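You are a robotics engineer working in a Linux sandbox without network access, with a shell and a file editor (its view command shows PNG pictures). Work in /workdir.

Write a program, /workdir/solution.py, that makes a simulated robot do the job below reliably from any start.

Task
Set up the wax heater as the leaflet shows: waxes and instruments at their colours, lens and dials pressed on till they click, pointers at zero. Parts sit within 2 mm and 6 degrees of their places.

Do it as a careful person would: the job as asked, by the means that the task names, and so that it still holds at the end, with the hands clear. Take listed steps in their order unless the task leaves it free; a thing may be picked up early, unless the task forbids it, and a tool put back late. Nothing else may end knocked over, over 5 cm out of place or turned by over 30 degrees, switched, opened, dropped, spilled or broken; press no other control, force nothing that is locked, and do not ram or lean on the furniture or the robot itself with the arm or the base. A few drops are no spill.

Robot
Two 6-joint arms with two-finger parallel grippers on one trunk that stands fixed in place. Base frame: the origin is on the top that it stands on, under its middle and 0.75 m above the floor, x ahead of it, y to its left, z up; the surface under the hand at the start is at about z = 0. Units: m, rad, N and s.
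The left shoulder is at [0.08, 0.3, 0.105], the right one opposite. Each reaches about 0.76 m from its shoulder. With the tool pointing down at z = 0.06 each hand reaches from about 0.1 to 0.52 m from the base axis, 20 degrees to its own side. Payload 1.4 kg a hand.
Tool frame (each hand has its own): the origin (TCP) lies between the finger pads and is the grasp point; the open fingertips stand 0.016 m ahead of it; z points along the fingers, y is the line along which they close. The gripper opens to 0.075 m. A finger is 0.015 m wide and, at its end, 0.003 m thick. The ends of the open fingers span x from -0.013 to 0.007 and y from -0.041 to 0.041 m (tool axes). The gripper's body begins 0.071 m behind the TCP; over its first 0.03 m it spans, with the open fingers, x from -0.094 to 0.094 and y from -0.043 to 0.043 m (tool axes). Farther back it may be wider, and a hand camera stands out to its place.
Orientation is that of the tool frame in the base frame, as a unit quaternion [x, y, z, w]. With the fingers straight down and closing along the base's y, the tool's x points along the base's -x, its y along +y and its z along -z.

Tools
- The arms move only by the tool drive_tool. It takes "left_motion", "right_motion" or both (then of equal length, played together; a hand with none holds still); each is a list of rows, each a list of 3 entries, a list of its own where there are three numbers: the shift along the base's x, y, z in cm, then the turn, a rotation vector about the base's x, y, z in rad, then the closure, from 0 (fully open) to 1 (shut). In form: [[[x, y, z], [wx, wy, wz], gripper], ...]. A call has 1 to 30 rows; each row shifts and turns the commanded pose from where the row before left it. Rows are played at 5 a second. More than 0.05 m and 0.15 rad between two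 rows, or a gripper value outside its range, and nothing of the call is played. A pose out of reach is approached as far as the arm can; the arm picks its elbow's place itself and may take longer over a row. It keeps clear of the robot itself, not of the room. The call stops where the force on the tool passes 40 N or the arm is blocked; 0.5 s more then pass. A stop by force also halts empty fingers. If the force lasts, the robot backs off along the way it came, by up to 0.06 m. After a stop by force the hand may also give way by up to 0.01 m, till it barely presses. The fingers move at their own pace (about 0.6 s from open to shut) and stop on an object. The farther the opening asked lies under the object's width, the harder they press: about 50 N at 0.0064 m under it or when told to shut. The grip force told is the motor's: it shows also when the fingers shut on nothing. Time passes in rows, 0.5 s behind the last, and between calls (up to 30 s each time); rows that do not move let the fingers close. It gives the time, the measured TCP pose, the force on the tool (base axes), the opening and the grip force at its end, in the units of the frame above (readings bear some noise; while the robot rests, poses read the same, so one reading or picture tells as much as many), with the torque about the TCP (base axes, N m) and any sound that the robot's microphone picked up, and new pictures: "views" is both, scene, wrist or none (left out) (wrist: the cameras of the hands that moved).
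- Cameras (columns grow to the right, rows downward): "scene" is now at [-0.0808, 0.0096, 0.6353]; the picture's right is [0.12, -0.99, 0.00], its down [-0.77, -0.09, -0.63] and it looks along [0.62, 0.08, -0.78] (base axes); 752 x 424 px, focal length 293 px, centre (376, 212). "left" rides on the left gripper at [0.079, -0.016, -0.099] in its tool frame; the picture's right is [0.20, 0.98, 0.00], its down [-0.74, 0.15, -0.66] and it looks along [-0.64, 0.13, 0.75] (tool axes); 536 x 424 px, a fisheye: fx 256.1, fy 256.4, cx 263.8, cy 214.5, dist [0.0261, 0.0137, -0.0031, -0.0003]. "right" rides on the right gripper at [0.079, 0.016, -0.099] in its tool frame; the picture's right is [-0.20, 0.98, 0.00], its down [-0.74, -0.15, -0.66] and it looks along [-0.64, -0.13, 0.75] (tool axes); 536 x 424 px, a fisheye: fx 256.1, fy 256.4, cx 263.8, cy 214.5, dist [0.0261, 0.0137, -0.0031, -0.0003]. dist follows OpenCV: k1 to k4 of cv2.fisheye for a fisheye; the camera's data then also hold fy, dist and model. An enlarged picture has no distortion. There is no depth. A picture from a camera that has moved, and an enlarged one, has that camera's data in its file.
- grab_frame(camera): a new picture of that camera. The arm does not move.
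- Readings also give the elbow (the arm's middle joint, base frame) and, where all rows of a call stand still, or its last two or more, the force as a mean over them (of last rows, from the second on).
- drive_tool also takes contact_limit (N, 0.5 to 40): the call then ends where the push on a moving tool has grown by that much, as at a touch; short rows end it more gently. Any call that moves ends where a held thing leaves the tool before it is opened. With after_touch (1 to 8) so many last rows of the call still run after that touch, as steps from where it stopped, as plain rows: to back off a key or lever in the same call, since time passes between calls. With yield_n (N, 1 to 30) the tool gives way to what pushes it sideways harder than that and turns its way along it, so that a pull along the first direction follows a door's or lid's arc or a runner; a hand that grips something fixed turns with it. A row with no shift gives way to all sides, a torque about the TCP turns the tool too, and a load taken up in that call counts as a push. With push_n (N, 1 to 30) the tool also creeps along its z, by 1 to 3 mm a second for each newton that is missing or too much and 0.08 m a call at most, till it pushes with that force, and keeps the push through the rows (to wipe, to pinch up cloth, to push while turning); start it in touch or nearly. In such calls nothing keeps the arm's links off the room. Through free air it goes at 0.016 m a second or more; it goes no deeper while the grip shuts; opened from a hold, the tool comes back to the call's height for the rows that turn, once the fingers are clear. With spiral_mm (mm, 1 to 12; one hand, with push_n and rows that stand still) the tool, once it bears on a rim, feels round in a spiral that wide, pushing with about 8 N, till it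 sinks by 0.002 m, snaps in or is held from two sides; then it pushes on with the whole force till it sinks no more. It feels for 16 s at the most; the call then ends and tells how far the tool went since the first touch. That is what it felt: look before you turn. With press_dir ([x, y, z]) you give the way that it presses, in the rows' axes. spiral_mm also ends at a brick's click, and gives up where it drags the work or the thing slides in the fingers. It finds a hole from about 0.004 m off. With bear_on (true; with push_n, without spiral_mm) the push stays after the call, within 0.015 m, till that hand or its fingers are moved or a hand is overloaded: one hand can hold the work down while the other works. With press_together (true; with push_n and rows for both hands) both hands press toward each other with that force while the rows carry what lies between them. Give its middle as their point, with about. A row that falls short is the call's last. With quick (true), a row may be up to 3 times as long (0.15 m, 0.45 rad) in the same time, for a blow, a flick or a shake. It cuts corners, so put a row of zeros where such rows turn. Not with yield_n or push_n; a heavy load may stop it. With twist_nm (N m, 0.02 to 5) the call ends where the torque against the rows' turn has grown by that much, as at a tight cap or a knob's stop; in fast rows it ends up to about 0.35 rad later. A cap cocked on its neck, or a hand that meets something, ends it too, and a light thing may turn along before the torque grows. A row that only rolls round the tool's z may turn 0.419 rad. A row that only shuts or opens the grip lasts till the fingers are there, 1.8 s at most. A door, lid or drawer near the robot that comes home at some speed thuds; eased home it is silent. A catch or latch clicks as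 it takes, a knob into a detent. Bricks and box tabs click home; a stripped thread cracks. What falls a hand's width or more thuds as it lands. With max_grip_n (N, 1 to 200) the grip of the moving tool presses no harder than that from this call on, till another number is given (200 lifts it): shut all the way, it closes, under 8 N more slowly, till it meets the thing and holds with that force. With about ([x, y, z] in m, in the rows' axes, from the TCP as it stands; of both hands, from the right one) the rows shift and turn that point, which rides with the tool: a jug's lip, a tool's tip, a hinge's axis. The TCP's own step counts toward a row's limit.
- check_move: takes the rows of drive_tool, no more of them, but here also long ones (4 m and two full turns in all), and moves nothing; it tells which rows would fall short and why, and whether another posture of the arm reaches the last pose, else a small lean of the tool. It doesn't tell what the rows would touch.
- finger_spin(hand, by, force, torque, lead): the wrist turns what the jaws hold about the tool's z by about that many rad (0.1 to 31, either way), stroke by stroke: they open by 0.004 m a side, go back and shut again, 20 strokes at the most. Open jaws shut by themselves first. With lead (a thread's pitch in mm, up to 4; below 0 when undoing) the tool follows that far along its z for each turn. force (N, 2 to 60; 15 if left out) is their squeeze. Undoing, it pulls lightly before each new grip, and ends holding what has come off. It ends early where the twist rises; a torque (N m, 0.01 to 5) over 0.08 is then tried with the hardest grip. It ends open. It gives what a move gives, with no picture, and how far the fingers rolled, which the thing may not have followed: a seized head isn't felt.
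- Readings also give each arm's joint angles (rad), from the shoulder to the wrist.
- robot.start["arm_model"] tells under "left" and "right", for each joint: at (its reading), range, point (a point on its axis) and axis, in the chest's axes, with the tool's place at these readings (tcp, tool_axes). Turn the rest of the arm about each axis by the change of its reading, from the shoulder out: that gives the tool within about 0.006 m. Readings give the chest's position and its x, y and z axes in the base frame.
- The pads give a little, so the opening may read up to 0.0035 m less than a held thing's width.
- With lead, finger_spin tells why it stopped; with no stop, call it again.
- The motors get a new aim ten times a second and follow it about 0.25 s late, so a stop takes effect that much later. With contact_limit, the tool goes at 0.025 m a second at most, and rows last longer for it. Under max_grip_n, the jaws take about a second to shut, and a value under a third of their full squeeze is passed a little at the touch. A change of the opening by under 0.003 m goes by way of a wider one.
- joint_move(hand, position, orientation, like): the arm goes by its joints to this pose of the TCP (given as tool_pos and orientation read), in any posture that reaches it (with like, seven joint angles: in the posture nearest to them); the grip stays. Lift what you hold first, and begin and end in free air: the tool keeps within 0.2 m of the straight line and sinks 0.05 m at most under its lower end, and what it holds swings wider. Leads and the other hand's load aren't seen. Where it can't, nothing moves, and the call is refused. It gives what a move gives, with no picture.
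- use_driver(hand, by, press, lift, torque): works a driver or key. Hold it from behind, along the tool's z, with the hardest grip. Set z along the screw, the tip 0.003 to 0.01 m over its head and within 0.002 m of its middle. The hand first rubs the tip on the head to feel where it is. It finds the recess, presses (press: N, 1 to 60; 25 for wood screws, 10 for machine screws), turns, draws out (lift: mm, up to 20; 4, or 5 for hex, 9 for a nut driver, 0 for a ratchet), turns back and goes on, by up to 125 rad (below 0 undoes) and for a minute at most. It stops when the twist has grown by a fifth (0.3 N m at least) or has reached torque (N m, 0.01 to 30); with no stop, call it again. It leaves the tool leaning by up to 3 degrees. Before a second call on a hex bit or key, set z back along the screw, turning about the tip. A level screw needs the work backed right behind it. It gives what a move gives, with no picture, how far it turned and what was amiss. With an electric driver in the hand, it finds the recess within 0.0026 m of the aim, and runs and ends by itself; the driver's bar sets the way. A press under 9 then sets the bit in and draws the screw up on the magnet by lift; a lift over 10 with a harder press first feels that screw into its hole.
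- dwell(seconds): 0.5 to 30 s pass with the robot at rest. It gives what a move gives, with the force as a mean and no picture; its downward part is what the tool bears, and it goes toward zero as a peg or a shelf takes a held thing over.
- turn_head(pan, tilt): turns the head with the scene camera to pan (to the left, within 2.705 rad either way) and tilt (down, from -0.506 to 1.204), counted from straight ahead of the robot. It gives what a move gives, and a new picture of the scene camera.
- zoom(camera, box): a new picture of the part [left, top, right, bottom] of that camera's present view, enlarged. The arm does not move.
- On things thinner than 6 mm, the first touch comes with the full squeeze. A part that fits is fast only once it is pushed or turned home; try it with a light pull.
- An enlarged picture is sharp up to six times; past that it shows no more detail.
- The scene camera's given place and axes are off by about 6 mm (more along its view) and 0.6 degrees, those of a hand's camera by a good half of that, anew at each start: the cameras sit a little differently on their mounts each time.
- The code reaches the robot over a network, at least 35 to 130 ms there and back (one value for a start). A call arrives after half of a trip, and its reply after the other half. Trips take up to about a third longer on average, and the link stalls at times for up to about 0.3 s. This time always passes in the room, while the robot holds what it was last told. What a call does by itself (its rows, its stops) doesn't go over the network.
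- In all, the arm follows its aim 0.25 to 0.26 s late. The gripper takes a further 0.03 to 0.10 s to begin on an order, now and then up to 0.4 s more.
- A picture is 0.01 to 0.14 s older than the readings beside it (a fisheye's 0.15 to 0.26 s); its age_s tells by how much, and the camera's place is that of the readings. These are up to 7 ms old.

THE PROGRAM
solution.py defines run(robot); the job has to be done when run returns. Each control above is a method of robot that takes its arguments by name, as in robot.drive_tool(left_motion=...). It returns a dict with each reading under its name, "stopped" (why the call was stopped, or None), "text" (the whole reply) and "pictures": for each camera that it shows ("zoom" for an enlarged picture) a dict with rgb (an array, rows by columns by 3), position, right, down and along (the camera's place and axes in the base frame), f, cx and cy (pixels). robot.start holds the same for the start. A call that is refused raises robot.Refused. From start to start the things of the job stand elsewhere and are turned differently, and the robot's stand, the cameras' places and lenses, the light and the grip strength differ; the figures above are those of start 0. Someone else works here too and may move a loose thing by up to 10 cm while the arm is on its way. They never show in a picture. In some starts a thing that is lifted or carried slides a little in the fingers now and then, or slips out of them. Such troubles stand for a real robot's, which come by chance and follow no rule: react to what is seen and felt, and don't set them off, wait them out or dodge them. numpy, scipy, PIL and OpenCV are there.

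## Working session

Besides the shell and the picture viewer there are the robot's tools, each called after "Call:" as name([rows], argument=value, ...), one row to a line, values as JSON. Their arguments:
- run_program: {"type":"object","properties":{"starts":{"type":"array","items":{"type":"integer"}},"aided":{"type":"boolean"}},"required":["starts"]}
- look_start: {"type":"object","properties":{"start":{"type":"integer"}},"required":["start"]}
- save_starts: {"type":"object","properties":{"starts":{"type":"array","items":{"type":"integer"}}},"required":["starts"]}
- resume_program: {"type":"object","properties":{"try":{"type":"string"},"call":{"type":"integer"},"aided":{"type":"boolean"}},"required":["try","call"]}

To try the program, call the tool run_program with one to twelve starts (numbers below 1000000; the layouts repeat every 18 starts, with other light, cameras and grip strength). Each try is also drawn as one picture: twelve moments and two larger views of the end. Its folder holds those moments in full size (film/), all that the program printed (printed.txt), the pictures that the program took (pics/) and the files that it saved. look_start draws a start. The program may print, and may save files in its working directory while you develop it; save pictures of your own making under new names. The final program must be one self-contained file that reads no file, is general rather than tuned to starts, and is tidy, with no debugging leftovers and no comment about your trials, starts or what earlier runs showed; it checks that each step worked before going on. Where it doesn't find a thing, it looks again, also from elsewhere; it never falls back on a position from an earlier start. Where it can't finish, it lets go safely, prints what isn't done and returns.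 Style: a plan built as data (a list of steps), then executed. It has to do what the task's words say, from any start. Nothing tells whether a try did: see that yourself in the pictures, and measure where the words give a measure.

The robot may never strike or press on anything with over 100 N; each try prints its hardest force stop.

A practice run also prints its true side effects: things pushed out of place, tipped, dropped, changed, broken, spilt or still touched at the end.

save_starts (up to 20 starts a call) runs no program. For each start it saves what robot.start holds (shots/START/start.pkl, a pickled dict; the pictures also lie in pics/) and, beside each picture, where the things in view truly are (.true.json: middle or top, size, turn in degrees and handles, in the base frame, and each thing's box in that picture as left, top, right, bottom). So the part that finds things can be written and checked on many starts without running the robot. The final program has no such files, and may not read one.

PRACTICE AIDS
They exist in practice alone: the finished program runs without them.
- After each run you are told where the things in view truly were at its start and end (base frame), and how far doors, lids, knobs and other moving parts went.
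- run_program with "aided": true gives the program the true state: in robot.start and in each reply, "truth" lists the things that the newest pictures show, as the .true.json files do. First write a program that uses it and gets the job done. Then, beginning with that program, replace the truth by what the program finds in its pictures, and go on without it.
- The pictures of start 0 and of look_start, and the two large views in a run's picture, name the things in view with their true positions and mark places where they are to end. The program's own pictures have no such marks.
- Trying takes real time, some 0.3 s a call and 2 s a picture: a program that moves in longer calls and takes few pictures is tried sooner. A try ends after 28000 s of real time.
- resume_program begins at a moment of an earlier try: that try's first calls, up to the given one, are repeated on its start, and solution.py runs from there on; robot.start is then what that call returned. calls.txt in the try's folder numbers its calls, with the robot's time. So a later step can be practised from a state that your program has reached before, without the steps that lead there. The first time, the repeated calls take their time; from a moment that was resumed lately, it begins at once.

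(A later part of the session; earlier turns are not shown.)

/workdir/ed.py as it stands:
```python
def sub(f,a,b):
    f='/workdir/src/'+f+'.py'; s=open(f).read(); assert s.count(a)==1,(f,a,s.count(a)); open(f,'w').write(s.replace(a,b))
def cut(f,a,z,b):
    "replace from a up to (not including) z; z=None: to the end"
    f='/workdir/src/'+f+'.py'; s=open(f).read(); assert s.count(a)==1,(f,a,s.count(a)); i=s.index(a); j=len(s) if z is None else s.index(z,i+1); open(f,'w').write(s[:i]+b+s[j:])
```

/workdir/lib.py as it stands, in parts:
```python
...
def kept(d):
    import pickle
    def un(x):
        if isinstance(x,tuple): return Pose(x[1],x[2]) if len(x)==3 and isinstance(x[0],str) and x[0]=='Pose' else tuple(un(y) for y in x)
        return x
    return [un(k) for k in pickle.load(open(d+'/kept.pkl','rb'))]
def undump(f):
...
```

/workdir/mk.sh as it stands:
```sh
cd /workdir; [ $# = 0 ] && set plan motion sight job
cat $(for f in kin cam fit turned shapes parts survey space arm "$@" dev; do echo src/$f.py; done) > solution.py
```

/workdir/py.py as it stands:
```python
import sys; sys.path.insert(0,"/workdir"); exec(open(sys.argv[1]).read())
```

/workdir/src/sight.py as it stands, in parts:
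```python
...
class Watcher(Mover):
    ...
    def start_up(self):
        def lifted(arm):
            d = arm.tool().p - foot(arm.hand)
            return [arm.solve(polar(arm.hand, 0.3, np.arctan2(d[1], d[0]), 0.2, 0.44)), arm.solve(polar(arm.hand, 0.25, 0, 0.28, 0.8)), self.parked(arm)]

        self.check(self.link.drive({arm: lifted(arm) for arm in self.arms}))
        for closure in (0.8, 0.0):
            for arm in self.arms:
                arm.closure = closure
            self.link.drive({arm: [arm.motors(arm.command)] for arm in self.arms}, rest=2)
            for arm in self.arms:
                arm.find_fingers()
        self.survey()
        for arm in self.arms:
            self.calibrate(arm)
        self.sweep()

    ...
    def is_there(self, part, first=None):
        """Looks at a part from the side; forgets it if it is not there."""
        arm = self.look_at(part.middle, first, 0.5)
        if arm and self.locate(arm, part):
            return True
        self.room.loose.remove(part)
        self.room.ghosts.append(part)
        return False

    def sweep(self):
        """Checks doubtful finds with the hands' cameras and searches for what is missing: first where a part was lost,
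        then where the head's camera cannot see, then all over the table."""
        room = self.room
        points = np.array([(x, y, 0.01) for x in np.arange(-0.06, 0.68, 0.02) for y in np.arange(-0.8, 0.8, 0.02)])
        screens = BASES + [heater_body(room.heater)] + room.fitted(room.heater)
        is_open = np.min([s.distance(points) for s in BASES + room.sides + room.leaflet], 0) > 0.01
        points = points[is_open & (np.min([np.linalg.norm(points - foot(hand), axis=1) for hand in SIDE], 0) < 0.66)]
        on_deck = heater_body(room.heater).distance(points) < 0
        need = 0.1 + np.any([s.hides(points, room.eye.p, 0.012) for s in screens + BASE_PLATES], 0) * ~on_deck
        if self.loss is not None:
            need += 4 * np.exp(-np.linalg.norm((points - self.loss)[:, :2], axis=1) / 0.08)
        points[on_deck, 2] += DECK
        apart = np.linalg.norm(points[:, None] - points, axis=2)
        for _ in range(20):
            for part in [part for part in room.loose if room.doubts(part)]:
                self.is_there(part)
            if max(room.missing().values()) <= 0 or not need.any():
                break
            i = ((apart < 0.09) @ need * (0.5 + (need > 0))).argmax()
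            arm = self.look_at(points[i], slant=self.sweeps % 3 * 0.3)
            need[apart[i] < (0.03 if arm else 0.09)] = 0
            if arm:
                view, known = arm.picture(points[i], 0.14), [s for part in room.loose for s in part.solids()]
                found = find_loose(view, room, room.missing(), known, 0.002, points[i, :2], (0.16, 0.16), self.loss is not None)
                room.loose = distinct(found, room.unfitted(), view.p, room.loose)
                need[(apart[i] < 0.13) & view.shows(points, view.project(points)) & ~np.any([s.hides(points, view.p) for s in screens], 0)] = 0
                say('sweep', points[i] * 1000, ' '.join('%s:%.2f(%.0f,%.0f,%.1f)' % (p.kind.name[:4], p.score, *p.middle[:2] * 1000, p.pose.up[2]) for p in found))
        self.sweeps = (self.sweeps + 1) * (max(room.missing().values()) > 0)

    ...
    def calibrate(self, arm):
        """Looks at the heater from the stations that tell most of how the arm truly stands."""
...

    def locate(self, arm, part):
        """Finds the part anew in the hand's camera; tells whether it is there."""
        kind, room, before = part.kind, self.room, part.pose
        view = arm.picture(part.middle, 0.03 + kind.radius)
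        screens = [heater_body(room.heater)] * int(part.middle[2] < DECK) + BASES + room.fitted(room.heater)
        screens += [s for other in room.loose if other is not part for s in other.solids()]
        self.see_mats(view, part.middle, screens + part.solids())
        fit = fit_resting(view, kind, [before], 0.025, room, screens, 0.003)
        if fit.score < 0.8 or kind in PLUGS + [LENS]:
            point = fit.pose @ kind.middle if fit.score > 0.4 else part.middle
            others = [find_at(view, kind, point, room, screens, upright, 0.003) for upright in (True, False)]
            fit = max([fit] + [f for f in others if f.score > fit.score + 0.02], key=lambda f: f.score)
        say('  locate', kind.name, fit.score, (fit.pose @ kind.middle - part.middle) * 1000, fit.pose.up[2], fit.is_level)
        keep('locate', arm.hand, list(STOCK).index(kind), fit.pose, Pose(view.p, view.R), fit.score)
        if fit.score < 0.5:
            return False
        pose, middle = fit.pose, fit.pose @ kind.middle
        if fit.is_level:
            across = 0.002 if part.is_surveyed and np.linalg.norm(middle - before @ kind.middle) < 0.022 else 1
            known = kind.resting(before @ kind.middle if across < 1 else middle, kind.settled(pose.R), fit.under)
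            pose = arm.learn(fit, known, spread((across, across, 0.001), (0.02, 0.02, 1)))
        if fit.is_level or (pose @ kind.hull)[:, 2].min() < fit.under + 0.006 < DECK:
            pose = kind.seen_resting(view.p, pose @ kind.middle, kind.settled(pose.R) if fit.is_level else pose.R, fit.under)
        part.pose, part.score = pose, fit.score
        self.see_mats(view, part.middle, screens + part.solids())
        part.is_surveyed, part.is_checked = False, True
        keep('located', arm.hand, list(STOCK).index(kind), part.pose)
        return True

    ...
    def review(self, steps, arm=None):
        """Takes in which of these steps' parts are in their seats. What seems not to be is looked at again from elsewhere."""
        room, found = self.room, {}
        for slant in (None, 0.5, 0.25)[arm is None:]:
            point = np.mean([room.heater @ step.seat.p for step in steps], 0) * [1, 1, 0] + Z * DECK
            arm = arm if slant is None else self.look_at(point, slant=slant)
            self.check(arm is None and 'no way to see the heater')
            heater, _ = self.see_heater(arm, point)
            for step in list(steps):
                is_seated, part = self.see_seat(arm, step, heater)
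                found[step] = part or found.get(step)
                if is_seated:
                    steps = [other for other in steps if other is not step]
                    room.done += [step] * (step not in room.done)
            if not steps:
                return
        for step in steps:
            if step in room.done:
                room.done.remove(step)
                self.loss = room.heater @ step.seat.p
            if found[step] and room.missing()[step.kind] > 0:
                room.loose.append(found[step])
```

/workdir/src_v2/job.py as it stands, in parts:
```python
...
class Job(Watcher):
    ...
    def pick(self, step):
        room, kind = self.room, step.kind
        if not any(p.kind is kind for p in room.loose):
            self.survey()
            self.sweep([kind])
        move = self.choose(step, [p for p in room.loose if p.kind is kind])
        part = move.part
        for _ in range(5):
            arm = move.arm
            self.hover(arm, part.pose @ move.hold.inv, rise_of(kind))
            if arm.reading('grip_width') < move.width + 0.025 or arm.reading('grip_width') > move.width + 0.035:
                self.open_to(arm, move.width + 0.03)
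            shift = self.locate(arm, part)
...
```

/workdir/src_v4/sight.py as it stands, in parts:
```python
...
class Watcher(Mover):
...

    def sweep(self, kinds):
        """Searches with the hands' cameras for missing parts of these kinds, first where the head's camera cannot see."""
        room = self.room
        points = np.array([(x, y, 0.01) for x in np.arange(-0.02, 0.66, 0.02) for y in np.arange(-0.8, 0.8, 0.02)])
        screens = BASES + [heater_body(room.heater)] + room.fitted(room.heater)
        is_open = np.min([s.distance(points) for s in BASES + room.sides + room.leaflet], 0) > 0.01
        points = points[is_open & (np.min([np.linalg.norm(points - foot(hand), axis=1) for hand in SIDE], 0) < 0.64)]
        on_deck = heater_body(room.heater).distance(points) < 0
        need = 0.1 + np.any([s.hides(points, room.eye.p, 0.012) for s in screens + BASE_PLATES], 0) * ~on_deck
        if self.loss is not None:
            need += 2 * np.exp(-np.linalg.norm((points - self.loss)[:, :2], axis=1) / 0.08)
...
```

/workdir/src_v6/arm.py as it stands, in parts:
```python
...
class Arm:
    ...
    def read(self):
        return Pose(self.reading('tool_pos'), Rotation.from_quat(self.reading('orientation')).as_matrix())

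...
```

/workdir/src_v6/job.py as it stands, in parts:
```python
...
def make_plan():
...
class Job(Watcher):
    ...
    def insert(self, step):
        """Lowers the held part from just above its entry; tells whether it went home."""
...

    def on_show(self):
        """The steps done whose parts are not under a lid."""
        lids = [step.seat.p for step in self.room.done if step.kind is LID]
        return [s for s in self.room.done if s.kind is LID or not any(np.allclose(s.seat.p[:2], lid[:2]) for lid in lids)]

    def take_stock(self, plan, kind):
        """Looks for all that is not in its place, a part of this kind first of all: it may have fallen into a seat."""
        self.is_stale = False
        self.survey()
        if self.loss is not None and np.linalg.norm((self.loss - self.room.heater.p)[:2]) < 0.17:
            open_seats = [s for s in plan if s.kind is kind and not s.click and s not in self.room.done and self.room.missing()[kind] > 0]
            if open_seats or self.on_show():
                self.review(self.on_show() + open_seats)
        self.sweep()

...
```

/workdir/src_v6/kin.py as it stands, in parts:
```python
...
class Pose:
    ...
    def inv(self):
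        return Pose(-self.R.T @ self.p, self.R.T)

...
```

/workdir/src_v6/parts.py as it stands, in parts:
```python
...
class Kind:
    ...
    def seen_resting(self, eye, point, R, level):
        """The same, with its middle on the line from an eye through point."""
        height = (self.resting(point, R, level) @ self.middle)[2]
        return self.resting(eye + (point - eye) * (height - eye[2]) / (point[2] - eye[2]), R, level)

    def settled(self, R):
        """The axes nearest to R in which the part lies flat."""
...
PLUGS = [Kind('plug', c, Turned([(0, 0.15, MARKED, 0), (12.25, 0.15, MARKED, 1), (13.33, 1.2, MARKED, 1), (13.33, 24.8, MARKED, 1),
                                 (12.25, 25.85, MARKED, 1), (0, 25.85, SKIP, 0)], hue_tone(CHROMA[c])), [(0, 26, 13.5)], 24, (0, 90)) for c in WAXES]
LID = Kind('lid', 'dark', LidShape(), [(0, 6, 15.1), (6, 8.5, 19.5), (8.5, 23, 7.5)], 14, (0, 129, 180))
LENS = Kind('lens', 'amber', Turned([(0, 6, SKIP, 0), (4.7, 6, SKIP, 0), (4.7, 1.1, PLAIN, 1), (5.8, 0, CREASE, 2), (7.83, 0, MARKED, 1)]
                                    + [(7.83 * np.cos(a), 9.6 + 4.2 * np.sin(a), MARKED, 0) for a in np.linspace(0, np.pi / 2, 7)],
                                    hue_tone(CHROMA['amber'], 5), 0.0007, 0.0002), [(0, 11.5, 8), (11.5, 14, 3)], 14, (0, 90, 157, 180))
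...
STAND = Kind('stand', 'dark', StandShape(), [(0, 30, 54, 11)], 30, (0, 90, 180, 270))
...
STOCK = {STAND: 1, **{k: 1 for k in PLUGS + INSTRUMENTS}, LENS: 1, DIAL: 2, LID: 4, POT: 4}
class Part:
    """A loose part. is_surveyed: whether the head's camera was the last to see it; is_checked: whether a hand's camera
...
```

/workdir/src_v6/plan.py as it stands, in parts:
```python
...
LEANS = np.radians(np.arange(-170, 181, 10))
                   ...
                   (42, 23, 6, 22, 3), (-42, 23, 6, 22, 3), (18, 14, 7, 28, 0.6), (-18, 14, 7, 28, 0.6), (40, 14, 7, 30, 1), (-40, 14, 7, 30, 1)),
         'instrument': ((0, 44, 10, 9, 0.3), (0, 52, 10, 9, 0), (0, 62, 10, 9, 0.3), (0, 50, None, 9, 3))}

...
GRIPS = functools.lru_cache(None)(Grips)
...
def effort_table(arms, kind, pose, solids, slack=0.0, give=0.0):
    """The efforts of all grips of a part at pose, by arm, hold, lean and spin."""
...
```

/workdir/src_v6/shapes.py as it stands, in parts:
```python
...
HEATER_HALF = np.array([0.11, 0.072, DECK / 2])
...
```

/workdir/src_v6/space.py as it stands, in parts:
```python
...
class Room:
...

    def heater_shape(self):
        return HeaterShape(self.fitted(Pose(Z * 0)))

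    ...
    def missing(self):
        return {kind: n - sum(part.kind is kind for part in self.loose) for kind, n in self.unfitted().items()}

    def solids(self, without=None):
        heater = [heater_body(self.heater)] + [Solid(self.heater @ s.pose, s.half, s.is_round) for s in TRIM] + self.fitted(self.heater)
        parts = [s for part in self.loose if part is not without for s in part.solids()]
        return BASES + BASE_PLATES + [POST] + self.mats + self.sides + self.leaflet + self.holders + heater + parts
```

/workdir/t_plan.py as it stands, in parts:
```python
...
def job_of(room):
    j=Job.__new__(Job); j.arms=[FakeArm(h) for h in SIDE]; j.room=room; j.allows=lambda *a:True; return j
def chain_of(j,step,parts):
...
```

```bash
cd /workdir; cat t_plan.py; cat src/arm.py | sed -n 1,203p
```

```text
# offline planning on a run's survey tiles: t_plan.py RUNDIR...
from lib import *
import time,pickle
class FakeArm:
    def __init__(s,h): s.hand=h; s.zero=np.zeros(6); s.base=Pose(Z*0); s.mount=Pose([0.079,0,-0.099])
    solve=Arm.solve
def room_of(d,fresh=False):
    d='runs/'+d; f='/tmp/room_%s.pkl'%d[5:]; ks=list(STOCK)
    log=load(d,False); i=[n for n,l in enumerate(log) if l[0]=='turn_head'][0]; r=log[i][2]; tiles=[]
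    for a,k,q in log[i+1:i+7]:
        p=dict(q['pictures']['zoom']); p['rgb']=cv2.imread(p['file'])[:,:,::-1].copy(); tiles.append(View(p))
    v=stitch(tiles,900); arms=[b for h in SIDE for b in bones(h,np.delete(r[h+'_joint angles'],2))]
    room=Room(); chart_room(v,room,arms); room.view=v
    if fresh or not os.path.exists(f): pickle.dump([(ks.index(p.kind),p.pose.p,p.pose.R,p.score) for p in find_loose(v,room,STOCK,arms,0.001,(0.36,0),(0.38,0.9),False)],open(f,'wb'))
    room.loose=[Part(ks[k],Pose(p,R),s) for k,p,R,s in pickle.load(open(f,'rb'))]
    room.holders=[Solid(Pose([*p.pose.p[:2],MAT]),(0.009,0.009,0.018),True) for p in room.loose if p.kind in INSTRUMENTS]
    return room
lean=lambda T:int(np.degrees(np.arccos(min(1,-T.up[2]))))
def job_of(room):
    j=Job.__new__(Job); j.arms=[FakeArm(h) for h in SIDE]; j.room=room; j.allows=lambda *a:True; return j
def chain_of(j,step,parts):
    o=step.kind.name[:4]; kind=step.kind; room=j.room
    for hop in range(5):
        m=j.choose(step,parts)
        if m is None: return o+' NONE'+str(parts[0].pose.p.round(2)),parts[0],99
        parts=[m.part]; worst=m.cost if hop==0 else worst
        o+=' %s%.0f(%d,%d%s)'%(m.arm.hand[0],m.cost,lean(m.tool),lean(m.goal@m.hold.inv),' skew%d'%np.degrees(np.arccos(min(1,(m.hold@m.grasp).R[1,1]))) if m.span>0.05 else '')
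        if m.is_last: return o,m.part,worst
        m.part.pose=kind.resting(m.goal@kind.middle,kind.settled(m.goal.R),room.level(m.goal@kind.middle))
    return o+' LOOP',m.part,99
if __name__=='__main__':
  for d in sys.argv[2:]:
    room=room_of(d); j=job_of(room); out=[]; t0=time.time()
    for step in make_plan():
        c=[q for q in room.loose if q.kind is step.kind]
        if c:
            o,part,worst=chain_of(j,step,c); room.loose.remove(part); out+=[o]*int(worst>6)
        else: out.append('missing '+step.kind.name)
        room.done.append(step)
    print(d,'%.0fs'%(time.time()-t0),'; '.join(out),flush=True)


# ---------------------------------------------------------------- the arms
OPENING, TIP = 0.075, 0.016
STIFFNESS = np.array([80, 80, 80, 10, 10, 10])


def jacobian(hand, q, point):
    shoulder, elbow, wrist, centre, _, R = chain(hand, q)
    s = SIDE[hand]
    turned = rot(-s * Z * q[0])
    roll = turned @ rot(Y * (q[1] + q[2] + q[3] - np.pi))[:, 0]
    axes = np.array([-s * Z, *[turned[:, 1]] * 3, s * roll, -s * R[:, 2]])
    return np.vstack([np.cross(axes, point - np.array([foot(hand), shoulder, elbow, wrist, centre, centre])).T, axes.T])


def fused(given, sightings):
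    """The pose that agrees best with several sightings of it, and its information matrix."""
    info = sum(weight for _, weight in sightings)
    step = np.linalg.solve(info, sum(weight @ pose.minus(given) for pose, weight in sightings))
    return given.moved(step[:3], step[3:]), info


class Arm:
    """One arm. Its joints' zeros, the stand of its foot and its camera's seat are estimated from what the camera sees."""

    def __init__(self, link, hand):
        self.link, self.hand = link, hand
        self.zero, self.base, self.datum, self.sightings = np.zeros(6), Pose(Z * 0), np.zeros(3), []
        self.closure, self.cast = 0.0, np.zeros(2)
        self.command, self.rests = self.read(), 2
        self.lens = View(link.last['pictures'][hand])
        self.given_mount = self.mount = self.read().inv @ Pose(self.lens.p, self.lens.R)
        self.mount_prior = (self.given_mount, spread(0.004, 0.005))

    def reading(self, name):
        return self.link.last[f'{self.hand}_{name}']

    def read(self):
        return Pose(self.reading('tool_pos'), Rotation.from_quat(self.reading('orientation')).as_matrix())

    def motors(self, read=None):
        q = ik(self.hand, read or self.read())
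        return np.delete(self.reading('joint angles'), 2) if np.isnan(q).any() else q

    def tool_at(self, motors):
        """Where the tool truly is at these motor angles."""
        return self.base @ fk(self.hand, motors + self.zero)

    def tool(self, read=None):
        return self.tool_at(self.motors(read))

    def solve(self, pose):
        """The motor angles that truly put the tool at pose."""
        return ik(self.hand, self.base.inv @ pose) - self.zero

    def rows(self, path, pace):
        """Rows from the present command along a path of motor angles; pace is the longest step."""
        poses, q = [], self.motors(self.command)
        for goal in path:
            probe = [fk(self.hand, q + (goal - q) * t) for t in np.linspace(0, 1, 7)]
            steps = np.array([b.minus(a) for a, b in zip(probe, probe[1:])])
            need = np.maximum(np.linalg.norm(steps[:, :3], axis=1) / pace, np.linalg.norm(steps[:, 3:], axis=1) / 0.13)
            n = max(1, int(np.ceil(need.max() * 6)))
            poses += [fk(self.hand, q + (goal - q) * k / n) for k in range(1, n + 1)]
            q = goal
        steps = [b.minus(a) for a, b in zip([self.command] + poses, poses)]
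        return [[(d[:3] * 100).tolist(), d[3:].tolist(), self.closure] for d in steps], poses[-1]

    def follow(self, path, pace=0.04, rest=0, **options):
        """Drives along a path of motor angles; tells why it was stopped, if it was."""
        return self.link.drive({self: path}, pace, rest, **options)

    def rest(self):
        """Takes in that the arm stands free where it was told to: after a stop, its command is known only roughly."""
        self.rests = min(self.rests + 1, 6)
        self.command = self.command.moved(*np.split(self.read().minus(self.command) / self.rests, 2))

    def pushing(self, motors, point, force):
        """The command under which the arm, held at these motor angles, pushes with that force at that point."""
        return motors + jacobian(self.hand, motors + self.zero, point)[:3].T @ force / STIFFNESS

    def reaches(self, path):
        """Whether the robot's guard against hitting itself lets the arm follow a path of motor angles."""
        path = [self.motors(self.command), *path]
        counts = [np.abs(b - a).max() for a, b in zip(path, path[1:])]
        counts = [1 + int(count / max(0.12, sum(counts) / (30 - len(path)))) for count in counts]
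        poses = [self.command] + [fk(self.hand, q) for a, b, n in zip(path, path[1:], counts) for q in np.linspace(a, b, n + 1)[1:]]
        rows = [[(d[:3] * 100).tolist(), d[3:].tolist(), self.closure] for d in (b.minus(a) for a, b in zip(poses, poses[1:]))]
        return 'fall short' not in self.link.call('check_move', **{self.hand + '_motion': rows})['text']

    def picture(self, point, radius):
        """A view of the hand's camera at its true place, enlarged around a ball, with the fingers masked."""
        view = self.link.zoom(self.hand, self.lens, (self.tool() @ self.mount).inv @ point, radius)
        view.read = Pose(view.p, view.R) @ self.given_mount.inv
        self.place(view)
        view.mask, view.cast = view.blank(), self.cast
        for finger in Fingers(self.reading('grip_width')).both:
            view.paint(view.mask, view.tool @ finger.rings.reshape(-1, 3), 2 + 0.006 * view.f[0])
        return view

    def place(self, view):
        view.tool = self.tool(view.read)
        eye = view.tool @ self.mount
        view.p, view.R = eye.p, eye.R

    def find_fingers(self):
        """Learns from a picture of the fingers where the camera sits on the hand."""
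        view, origin = self.picture(self.tool() @ (Z * 0.005), 0.05), Pose(Z * 0)
        view.p, view.R, view.mask = self.mount.p, self.mount.R, None
        fit = Fit(view, Fingers(self.reading('grip_width'))).near([origin], 0.012, spread(0.005, 0.002))
        if fit.score > 0.45:
            self.mount_prior = fused(self.mount, [self.mount_prior, fit.sighting(origin, spread(0.0003, 1.0))])
            self.mount = self.mount_prior[0]
        say('fingers', self.hand, fit.score, self.mount.minus(self.given_mount) * 1000)
        return fit.score > 0.45

    def learn(self, fit, known, doubt, is_datum=False):
        """Takes in that the fitted thing is at known, to within doubt; gives where it now appears to be.
        All datum sightings are of one thing, whose place on the table is estimated along with the arm."""
        view = fit.view
        eye, info = fit.sighting(known, doubt)
        seen = Pose(view.p, view.R).inv @ fit.pose
        datum = np.array([[*X, 0, 0, 0], [*Y, 0, 0, 0], [*np.cross(Z, eye.p - known.p), *Z]]).T * is_datum
        self.sightings.append((self.motors(view.read), eye, info - info @ np.linalg.solve(info + spread(0.0007, 0.003), info), datum))
        keep('sighting', self.hand, self.sightings[-1], self.mount_prior)
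        self.adjust()
        self.place(view)
        return Pose(view.p, view.R) @ seen

    def slopes(self, motors, point):
        """How a point of the hand shifts and turns with the joints' zeros and the foot's stand."""
        lever = np.eye(6)
        lever[:3, 3:] = np.cross(np.eye(3), point - self.base @ foot(self.hand)).T
        return np.hstack([jacobian(self.hand, motors + self.zero, self.base.inv @ point), lever])

    def adjust(self):
        """Finds the zeros, the stand, the camera's seat and the datum that agree best with all sightings,
        and with the fingertips lying within some millimetres of their reading in the middle of the arm's field."""
        (seat, seat_info), nominal = self.mount_prior, Pose(foot(self.hand))
        middle = Pose(nominal.p + [0.337, 0, 0.12], tool_axes(0, 0))
        for turn in range(4):
            stand, tip = self.base @ nominal, self.tool(middle).p
            H = np.diag(1 / np.array([0.05] * 6 + [0.011, 0.004, 0.005, 0.007, 0.018, 0.005] + [1] * 6 + [0.0015, 0.0015, 0.005]) ** 2)
            H[12:18, 12:18] = seat_info
            g = -H @ np.concatenate([self.zero, stand.minus(nominal), self.mount.minus(seat), self.datum])
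            J = self.slopes(self.motors(middle), tip)[:3]
            H[:12, :12] += J.T @ J / 0.002 ** 2
            g[:12] += J.T @ (middle.p - tip) / 0.002 ** 2
            for q, eye, weight, datum in self.sightings:
                tool = self.tool_at(q)
                camera = tool @ self.mount
                J = np.hstack([self.slopes(q, camera.p), np.kron(np.eye(2), tool.R), -datum])
                miss = eye.minus(camera) + datum @ self.datum
                weight = weight / (1 + (miss @ weight @ miss / 20 if turn else 0))
                H += J.T @ weight @ J
                g += J.T @ weight @ miss
            d = np.linalg.solve(H, g)
            self.zero, self.base = self.zero + d[:6], stand.moved(d[6:9], d[9:12]) @ nominal.inv
            self.mount, self.datum = self.mount.moved(d[12:15], d[15:18]), self.datum + d[18:]


class Link:
    """The robot's controls, with the newest readings and the sounds heard."""

    def __init__(self, robot):
        self.robot, self.last, self.heard = robot, robot.start, ''

    def call(self, name, **arguments):
        reply = getattr(self.robot, name)(**arguments)
        if 'left_tool_pos' in reply:
            self.last = reply
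        self.heard += str(reply.get('heard', ''))
        return reply

    def drive(self, paths, pace=0.04, rest=0, **options):
        rows, ends = {}, {}
        for arm, path in paths.items():
            rows[arm], ends[arm] = arm.rows(path, pace)
        n = max(len(r) for r in rows.values()) + rest
        for arm in rows:
            rows[arm] += [[[0, 0, 0], [0, 0, 0], arm.closure]] * (n - len(rows[arm]))
        for i in range(0, n, 30):
            reply = self.call('drive_tool', **{arm.hand + '_motion': r[i:i + 30] for arm, r in rows.items()}, **options)
            stopped = reply['stopped'] or ('out of reach' if 'out of reach' in reply['text'] else None)
            if stopped:
                for arm in rows:
                    arm.command, arm.rests = arm.read(), 0
                return stopped
        for arm in rows:
            arm.command = ends[arm]
        return None

    def zoom(self, camera, whole, local, radius):
        """An enlarged view around a ball given in the camera's own axes."""
        half = np.tan(np.arcsin(min(0.85, radius / np.linalg.norm(local))))
        across = unit(np.cross(Y, local))
        ring = unit(local) + half * np.array([across, -across, np.cross(unit(local), across), np.cross(across, unit(local))])
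        px = whole.pixels(ring) + 0.5
        size = whole.rgb.shape[1::-1]
        low, high = np.clip(px.min(0), 0, np.subtract(size, 20)), np.clip(px.max(0), 20, size)
        box = [float(v) for v in (*low, *np.maximum(high, low + 20))]
        return View(self.call('zoom', camera=camera, box=box)['pictures']['zoom'])
```

```bash
cd /workdir; cat > t_x.py <<'E'
from t_plan import *
v,room,*a=undump('dump/018_start62/0244_loose.pkl')
K=[k for k in kept('runs/018_start62') if k[0]==255 and k[1]=='locate'][0]
pose=K[4]; print(pose.p,pose.up, room.heater.inv@(pose@LENS.middle))
pose=LENS.seen_resting(K[5].p,pose@LENS.middle,LENS.settled(pose.R),0)
print(room.heater.inv@(pose@LENS.middle), HEATER_HALF)
part=Part(LENS,pose); room.loose=[p for p in room.loose if p.kind is not LENS]+[part]
j=job_of(room); step=make_plan()[12]
t=effort_table(j.arms,LENS,pose,room.solids(part),0,0.001)+GRIPS(LENS).cost
print(np.isfinite(t).sum((2,3)), t.min())
for i in np.argwhere(np.isfinite(t))[:12]: print(i,np.degrees(LEANS[i[2]]),t[tuple(i)])
print(chain_of(j,step,[part])[0])
E
python3 py.py t_x.py
```

```text
[ 0.3116 -0.3054  0.0189] [-0.0026  0.0057 -1.    ] [-0.0292 -0.0841  0.0119]
[-0.0266 -0.0846  0.007 ] [0.11  0.072 0.023]
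[[ 0  0  0  0]
 [11 10  8 11]] 1.968253028094773
[1 0 3 2] -140.0 8.426958456782824
[ 1  0 32 14] 150.0 3.4970272764143475
[ 1  0 32 15] 150.0 6.4284079624994
[ 1  0 33 13] 160.0 4.137068130085935
[ 1  0 33 14] 160.0 2.644079770148089
[ 1  0 33 15] 160.0 5.916816496875348
[ 1  0 34 13] 170.0 3.2102855112599955
[ 1  0 34 14] 170.0 2.0318423233217366
[ 1  0 34 15] 170.0 5.448854923953625
[ 1  0 35 13] 180.0 6.059591753014498
[ 1  0 35 14] 180.0 1.968253028094773
[ 1  1 32 14] 150.0 5.707460271409473
lens r35(29,49) r16(40,50)
```

```bash
cd /workdir; cat ed.py; cat > /tmp/e.py <<'E'
from ed import *
sub('sight','''        if arm and self.locate(arm, part):
            return True''','''        if arm and self.locate(arm, part, 0.42):
            return True''')
sub('sight','''    def locate(self, arm, part):
        """Finds the part anew in the hand's camera; tells whether it is there."""''','''    def locate(self, arm, part, least=0.5):
        """Finds the part anew in the hand's camera; tells whether it shows with that score at least."""''')
sub('sight','''        if fit.score < 0.5:
            return False
        pose, middle''','''        if fit.score < least:
            return False
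        pose, middle''')
sub('sight','''        for step in steps:
            if step in room.done:
                room.done.remove(step)''','''        for step in steps:
            if step in room.on_show():
                room.done.remove(step)''')
sub('job','''    def on_show(self):
        """The steps done whose parts are not under a lid."""
        lids = [step.seat.p for step in self.room.done if step.kind is LID]
        return [s for s in self.room.done if s.kind is LID or not any(np.allclose(s.seat.p[:2], lid[:2]) for lid in lids)]

''','')
sub('space','''    def heater_shape(self):''','''    def on_show(self):
        """The steps done whose parts are not under a lid."""
        lids = [step.seat.p for step in self.done if step.kind is LID]
        return [s for s in self.done if s.kind is LID or not any(np.allclose(s.seat.p[:2], lid[:2]) for lid in lids)]

    def heater_shape(self):''')
s=open('src/job.py').read().replace('self.on_show()','self.room.on_show()'); open('src/job.py','w').write(s)
sub('sight','''    def sweep(self):
        """Checks doubtful finds with the hands' cameras and searches for what is missing: first where a part was lost,
        then where the head's camera cannot see, then all over the table."""''','''    def sweep(self, kinds):
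        """Checks doubtful finds with the hands' cameras and searches while parts of these kinds are missing: first where
        a part was lost, then where the head's camera cannot see, then all over the table."""''')
sub('sight','''            if max(room.missing().values()) <= 0 or not need.any():
                break''','''            if not (room.lacks(kinds) and need.any()):
                break''')
sub('sight','''(max(room.missing().values()) > 0)''','''room.lacks(kinds)''')
sub('sight','''            self.calibrate(arm)
        self.sweep()''','''            self.calibrate(arm)
        self.sweep(STOCK)''')
sub('job','''        self.sweep()''','''        self.sweep([kind])''')
sub('space','''    def solids(self, without=None):
        heater''','''    def lacks(self, kinds):
        return any(self.missing()[kind] > 0 for kind in kinds)

    def solids(self, without=None):
        heater''')
sub('plan','''(0, 50, None, 9, 3))}''','''(0, 50, None, 9, 3), (0, 14, None, 9, 5), (0, 66, None, 9, 4))}''')
E
python3 - <<'E'
import sys; sys.path.insert(0,'/workdir'); exec(open('/tmp/e.py').read())
E
grep -n "on_show\|lacks" src/job.py src/sight.py src/space.py
```

```text
def sub(f,a,b):
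    f='/workdir/src/'+f+'.py'; s=open(f).read(); assert s.count(a)==1,(f,a,s.count(a)); open(f,'w').write(s.replace(a,b))
def cut(f,a,z,b):
    "replace from a up to (not including) z; z=None: to the end"
    f='/workdir/src/'+f+'.py'; s=open(f).read(); assert s.count(a)==1,(f,a,s.count(a)); i=s.index(a); j=len(s) if z is None else s.index(z,i+1); open(f,'w').write(s[:i]+b+s[j:])
src/job.py:249:            if open_seats or self.room.on_show():
src/job.py:250:                self.review(self.room.on_show() + open_seats)
src/job.py:278:                self.review(self.room.on_show())
src/sight.py:131:            if not (room.lacks(kinds) and need.any()):
src/sight.py:142:        self.sweeps = (self.sweeps + 1) * room.lacks(kinds)
src/sight.py:284:            if step in room.on_show():
src/space.py:73:    def on_show(self):
src/space.py:92:    def lacks(self, kinds):
```

```bash
cd /workdir; cat > /tmp/e.py <<'E'
from ed import *
cut('space','    def on_show(self):','    def heater_shape','''    def is_under_lid(self, step):
        return step.kind is not LID and any(lid.kind is LID and np.allclose(step.seat.p[:2], lid.seat.p[:2]) for lid in self.done)

    def on_show(self):
        """The steps done whose parts lie open to knocks: a wax is safe in its pot, and a pot under its lid."""
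        return [step for step in self.done if step.kind not in PLUGS and not self.is_under_lid(step)]

''')
sub('sight','if step in room.on_show():','if step in room.done and not room.is_under_lid(step):')
E
python3 - <<'E'
import sys; sys.path.insert(0,'/workdir'); exec(open('/tmp/e.py').read())
E
cat > t_x.py <<'E'
from t_plan import *
import time
v,room,*a=undump('dump/018_start65/0171_loose.pkl')
K=[k for k in kept('runs/018_start65') if k[0]==878 and k[1]=='located'][0]
kind=list(STOCK)[K[3]]; part=Part(kind,K[4]); room.loose=[p for p in room.loose if p.kind is not kind and p.kind is not STAND]+[part]
print(room.heater.inv@part.middle)
plan=make_plan(); room.done=plan[:17]
j=job_of(room); step=plan[17]; t=time.time()
print(chain_of(j,step,[part])[0],time.time()-t)
E
python3 py.py t_x.py; python3 py.py t_plan.py 017_start32 017_start18 2>&1 | cut -c1-400
```

```text
[0.1227 0.0482 0.0045]
inst r40(0,0) r17(40,50) 9.916035175323486
017_start32 35s plug r6(31,29); plug l8(1,0) r3(10,10); lid l11(30,19) r2(0,0); lens r28(26,30) r12(50,40); stan r9(24,19) r2(0,0)
017_start18 9s missing plug; inst r10(40,40); inst r7(30,29)
```

```bash
cd /workdir; sh mk.sh; python3 -c "import ast;ast.parse(open('solution.py').read())"; grep -c FAULT solution.py; cp -r src src_v7
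```

```text
0
```

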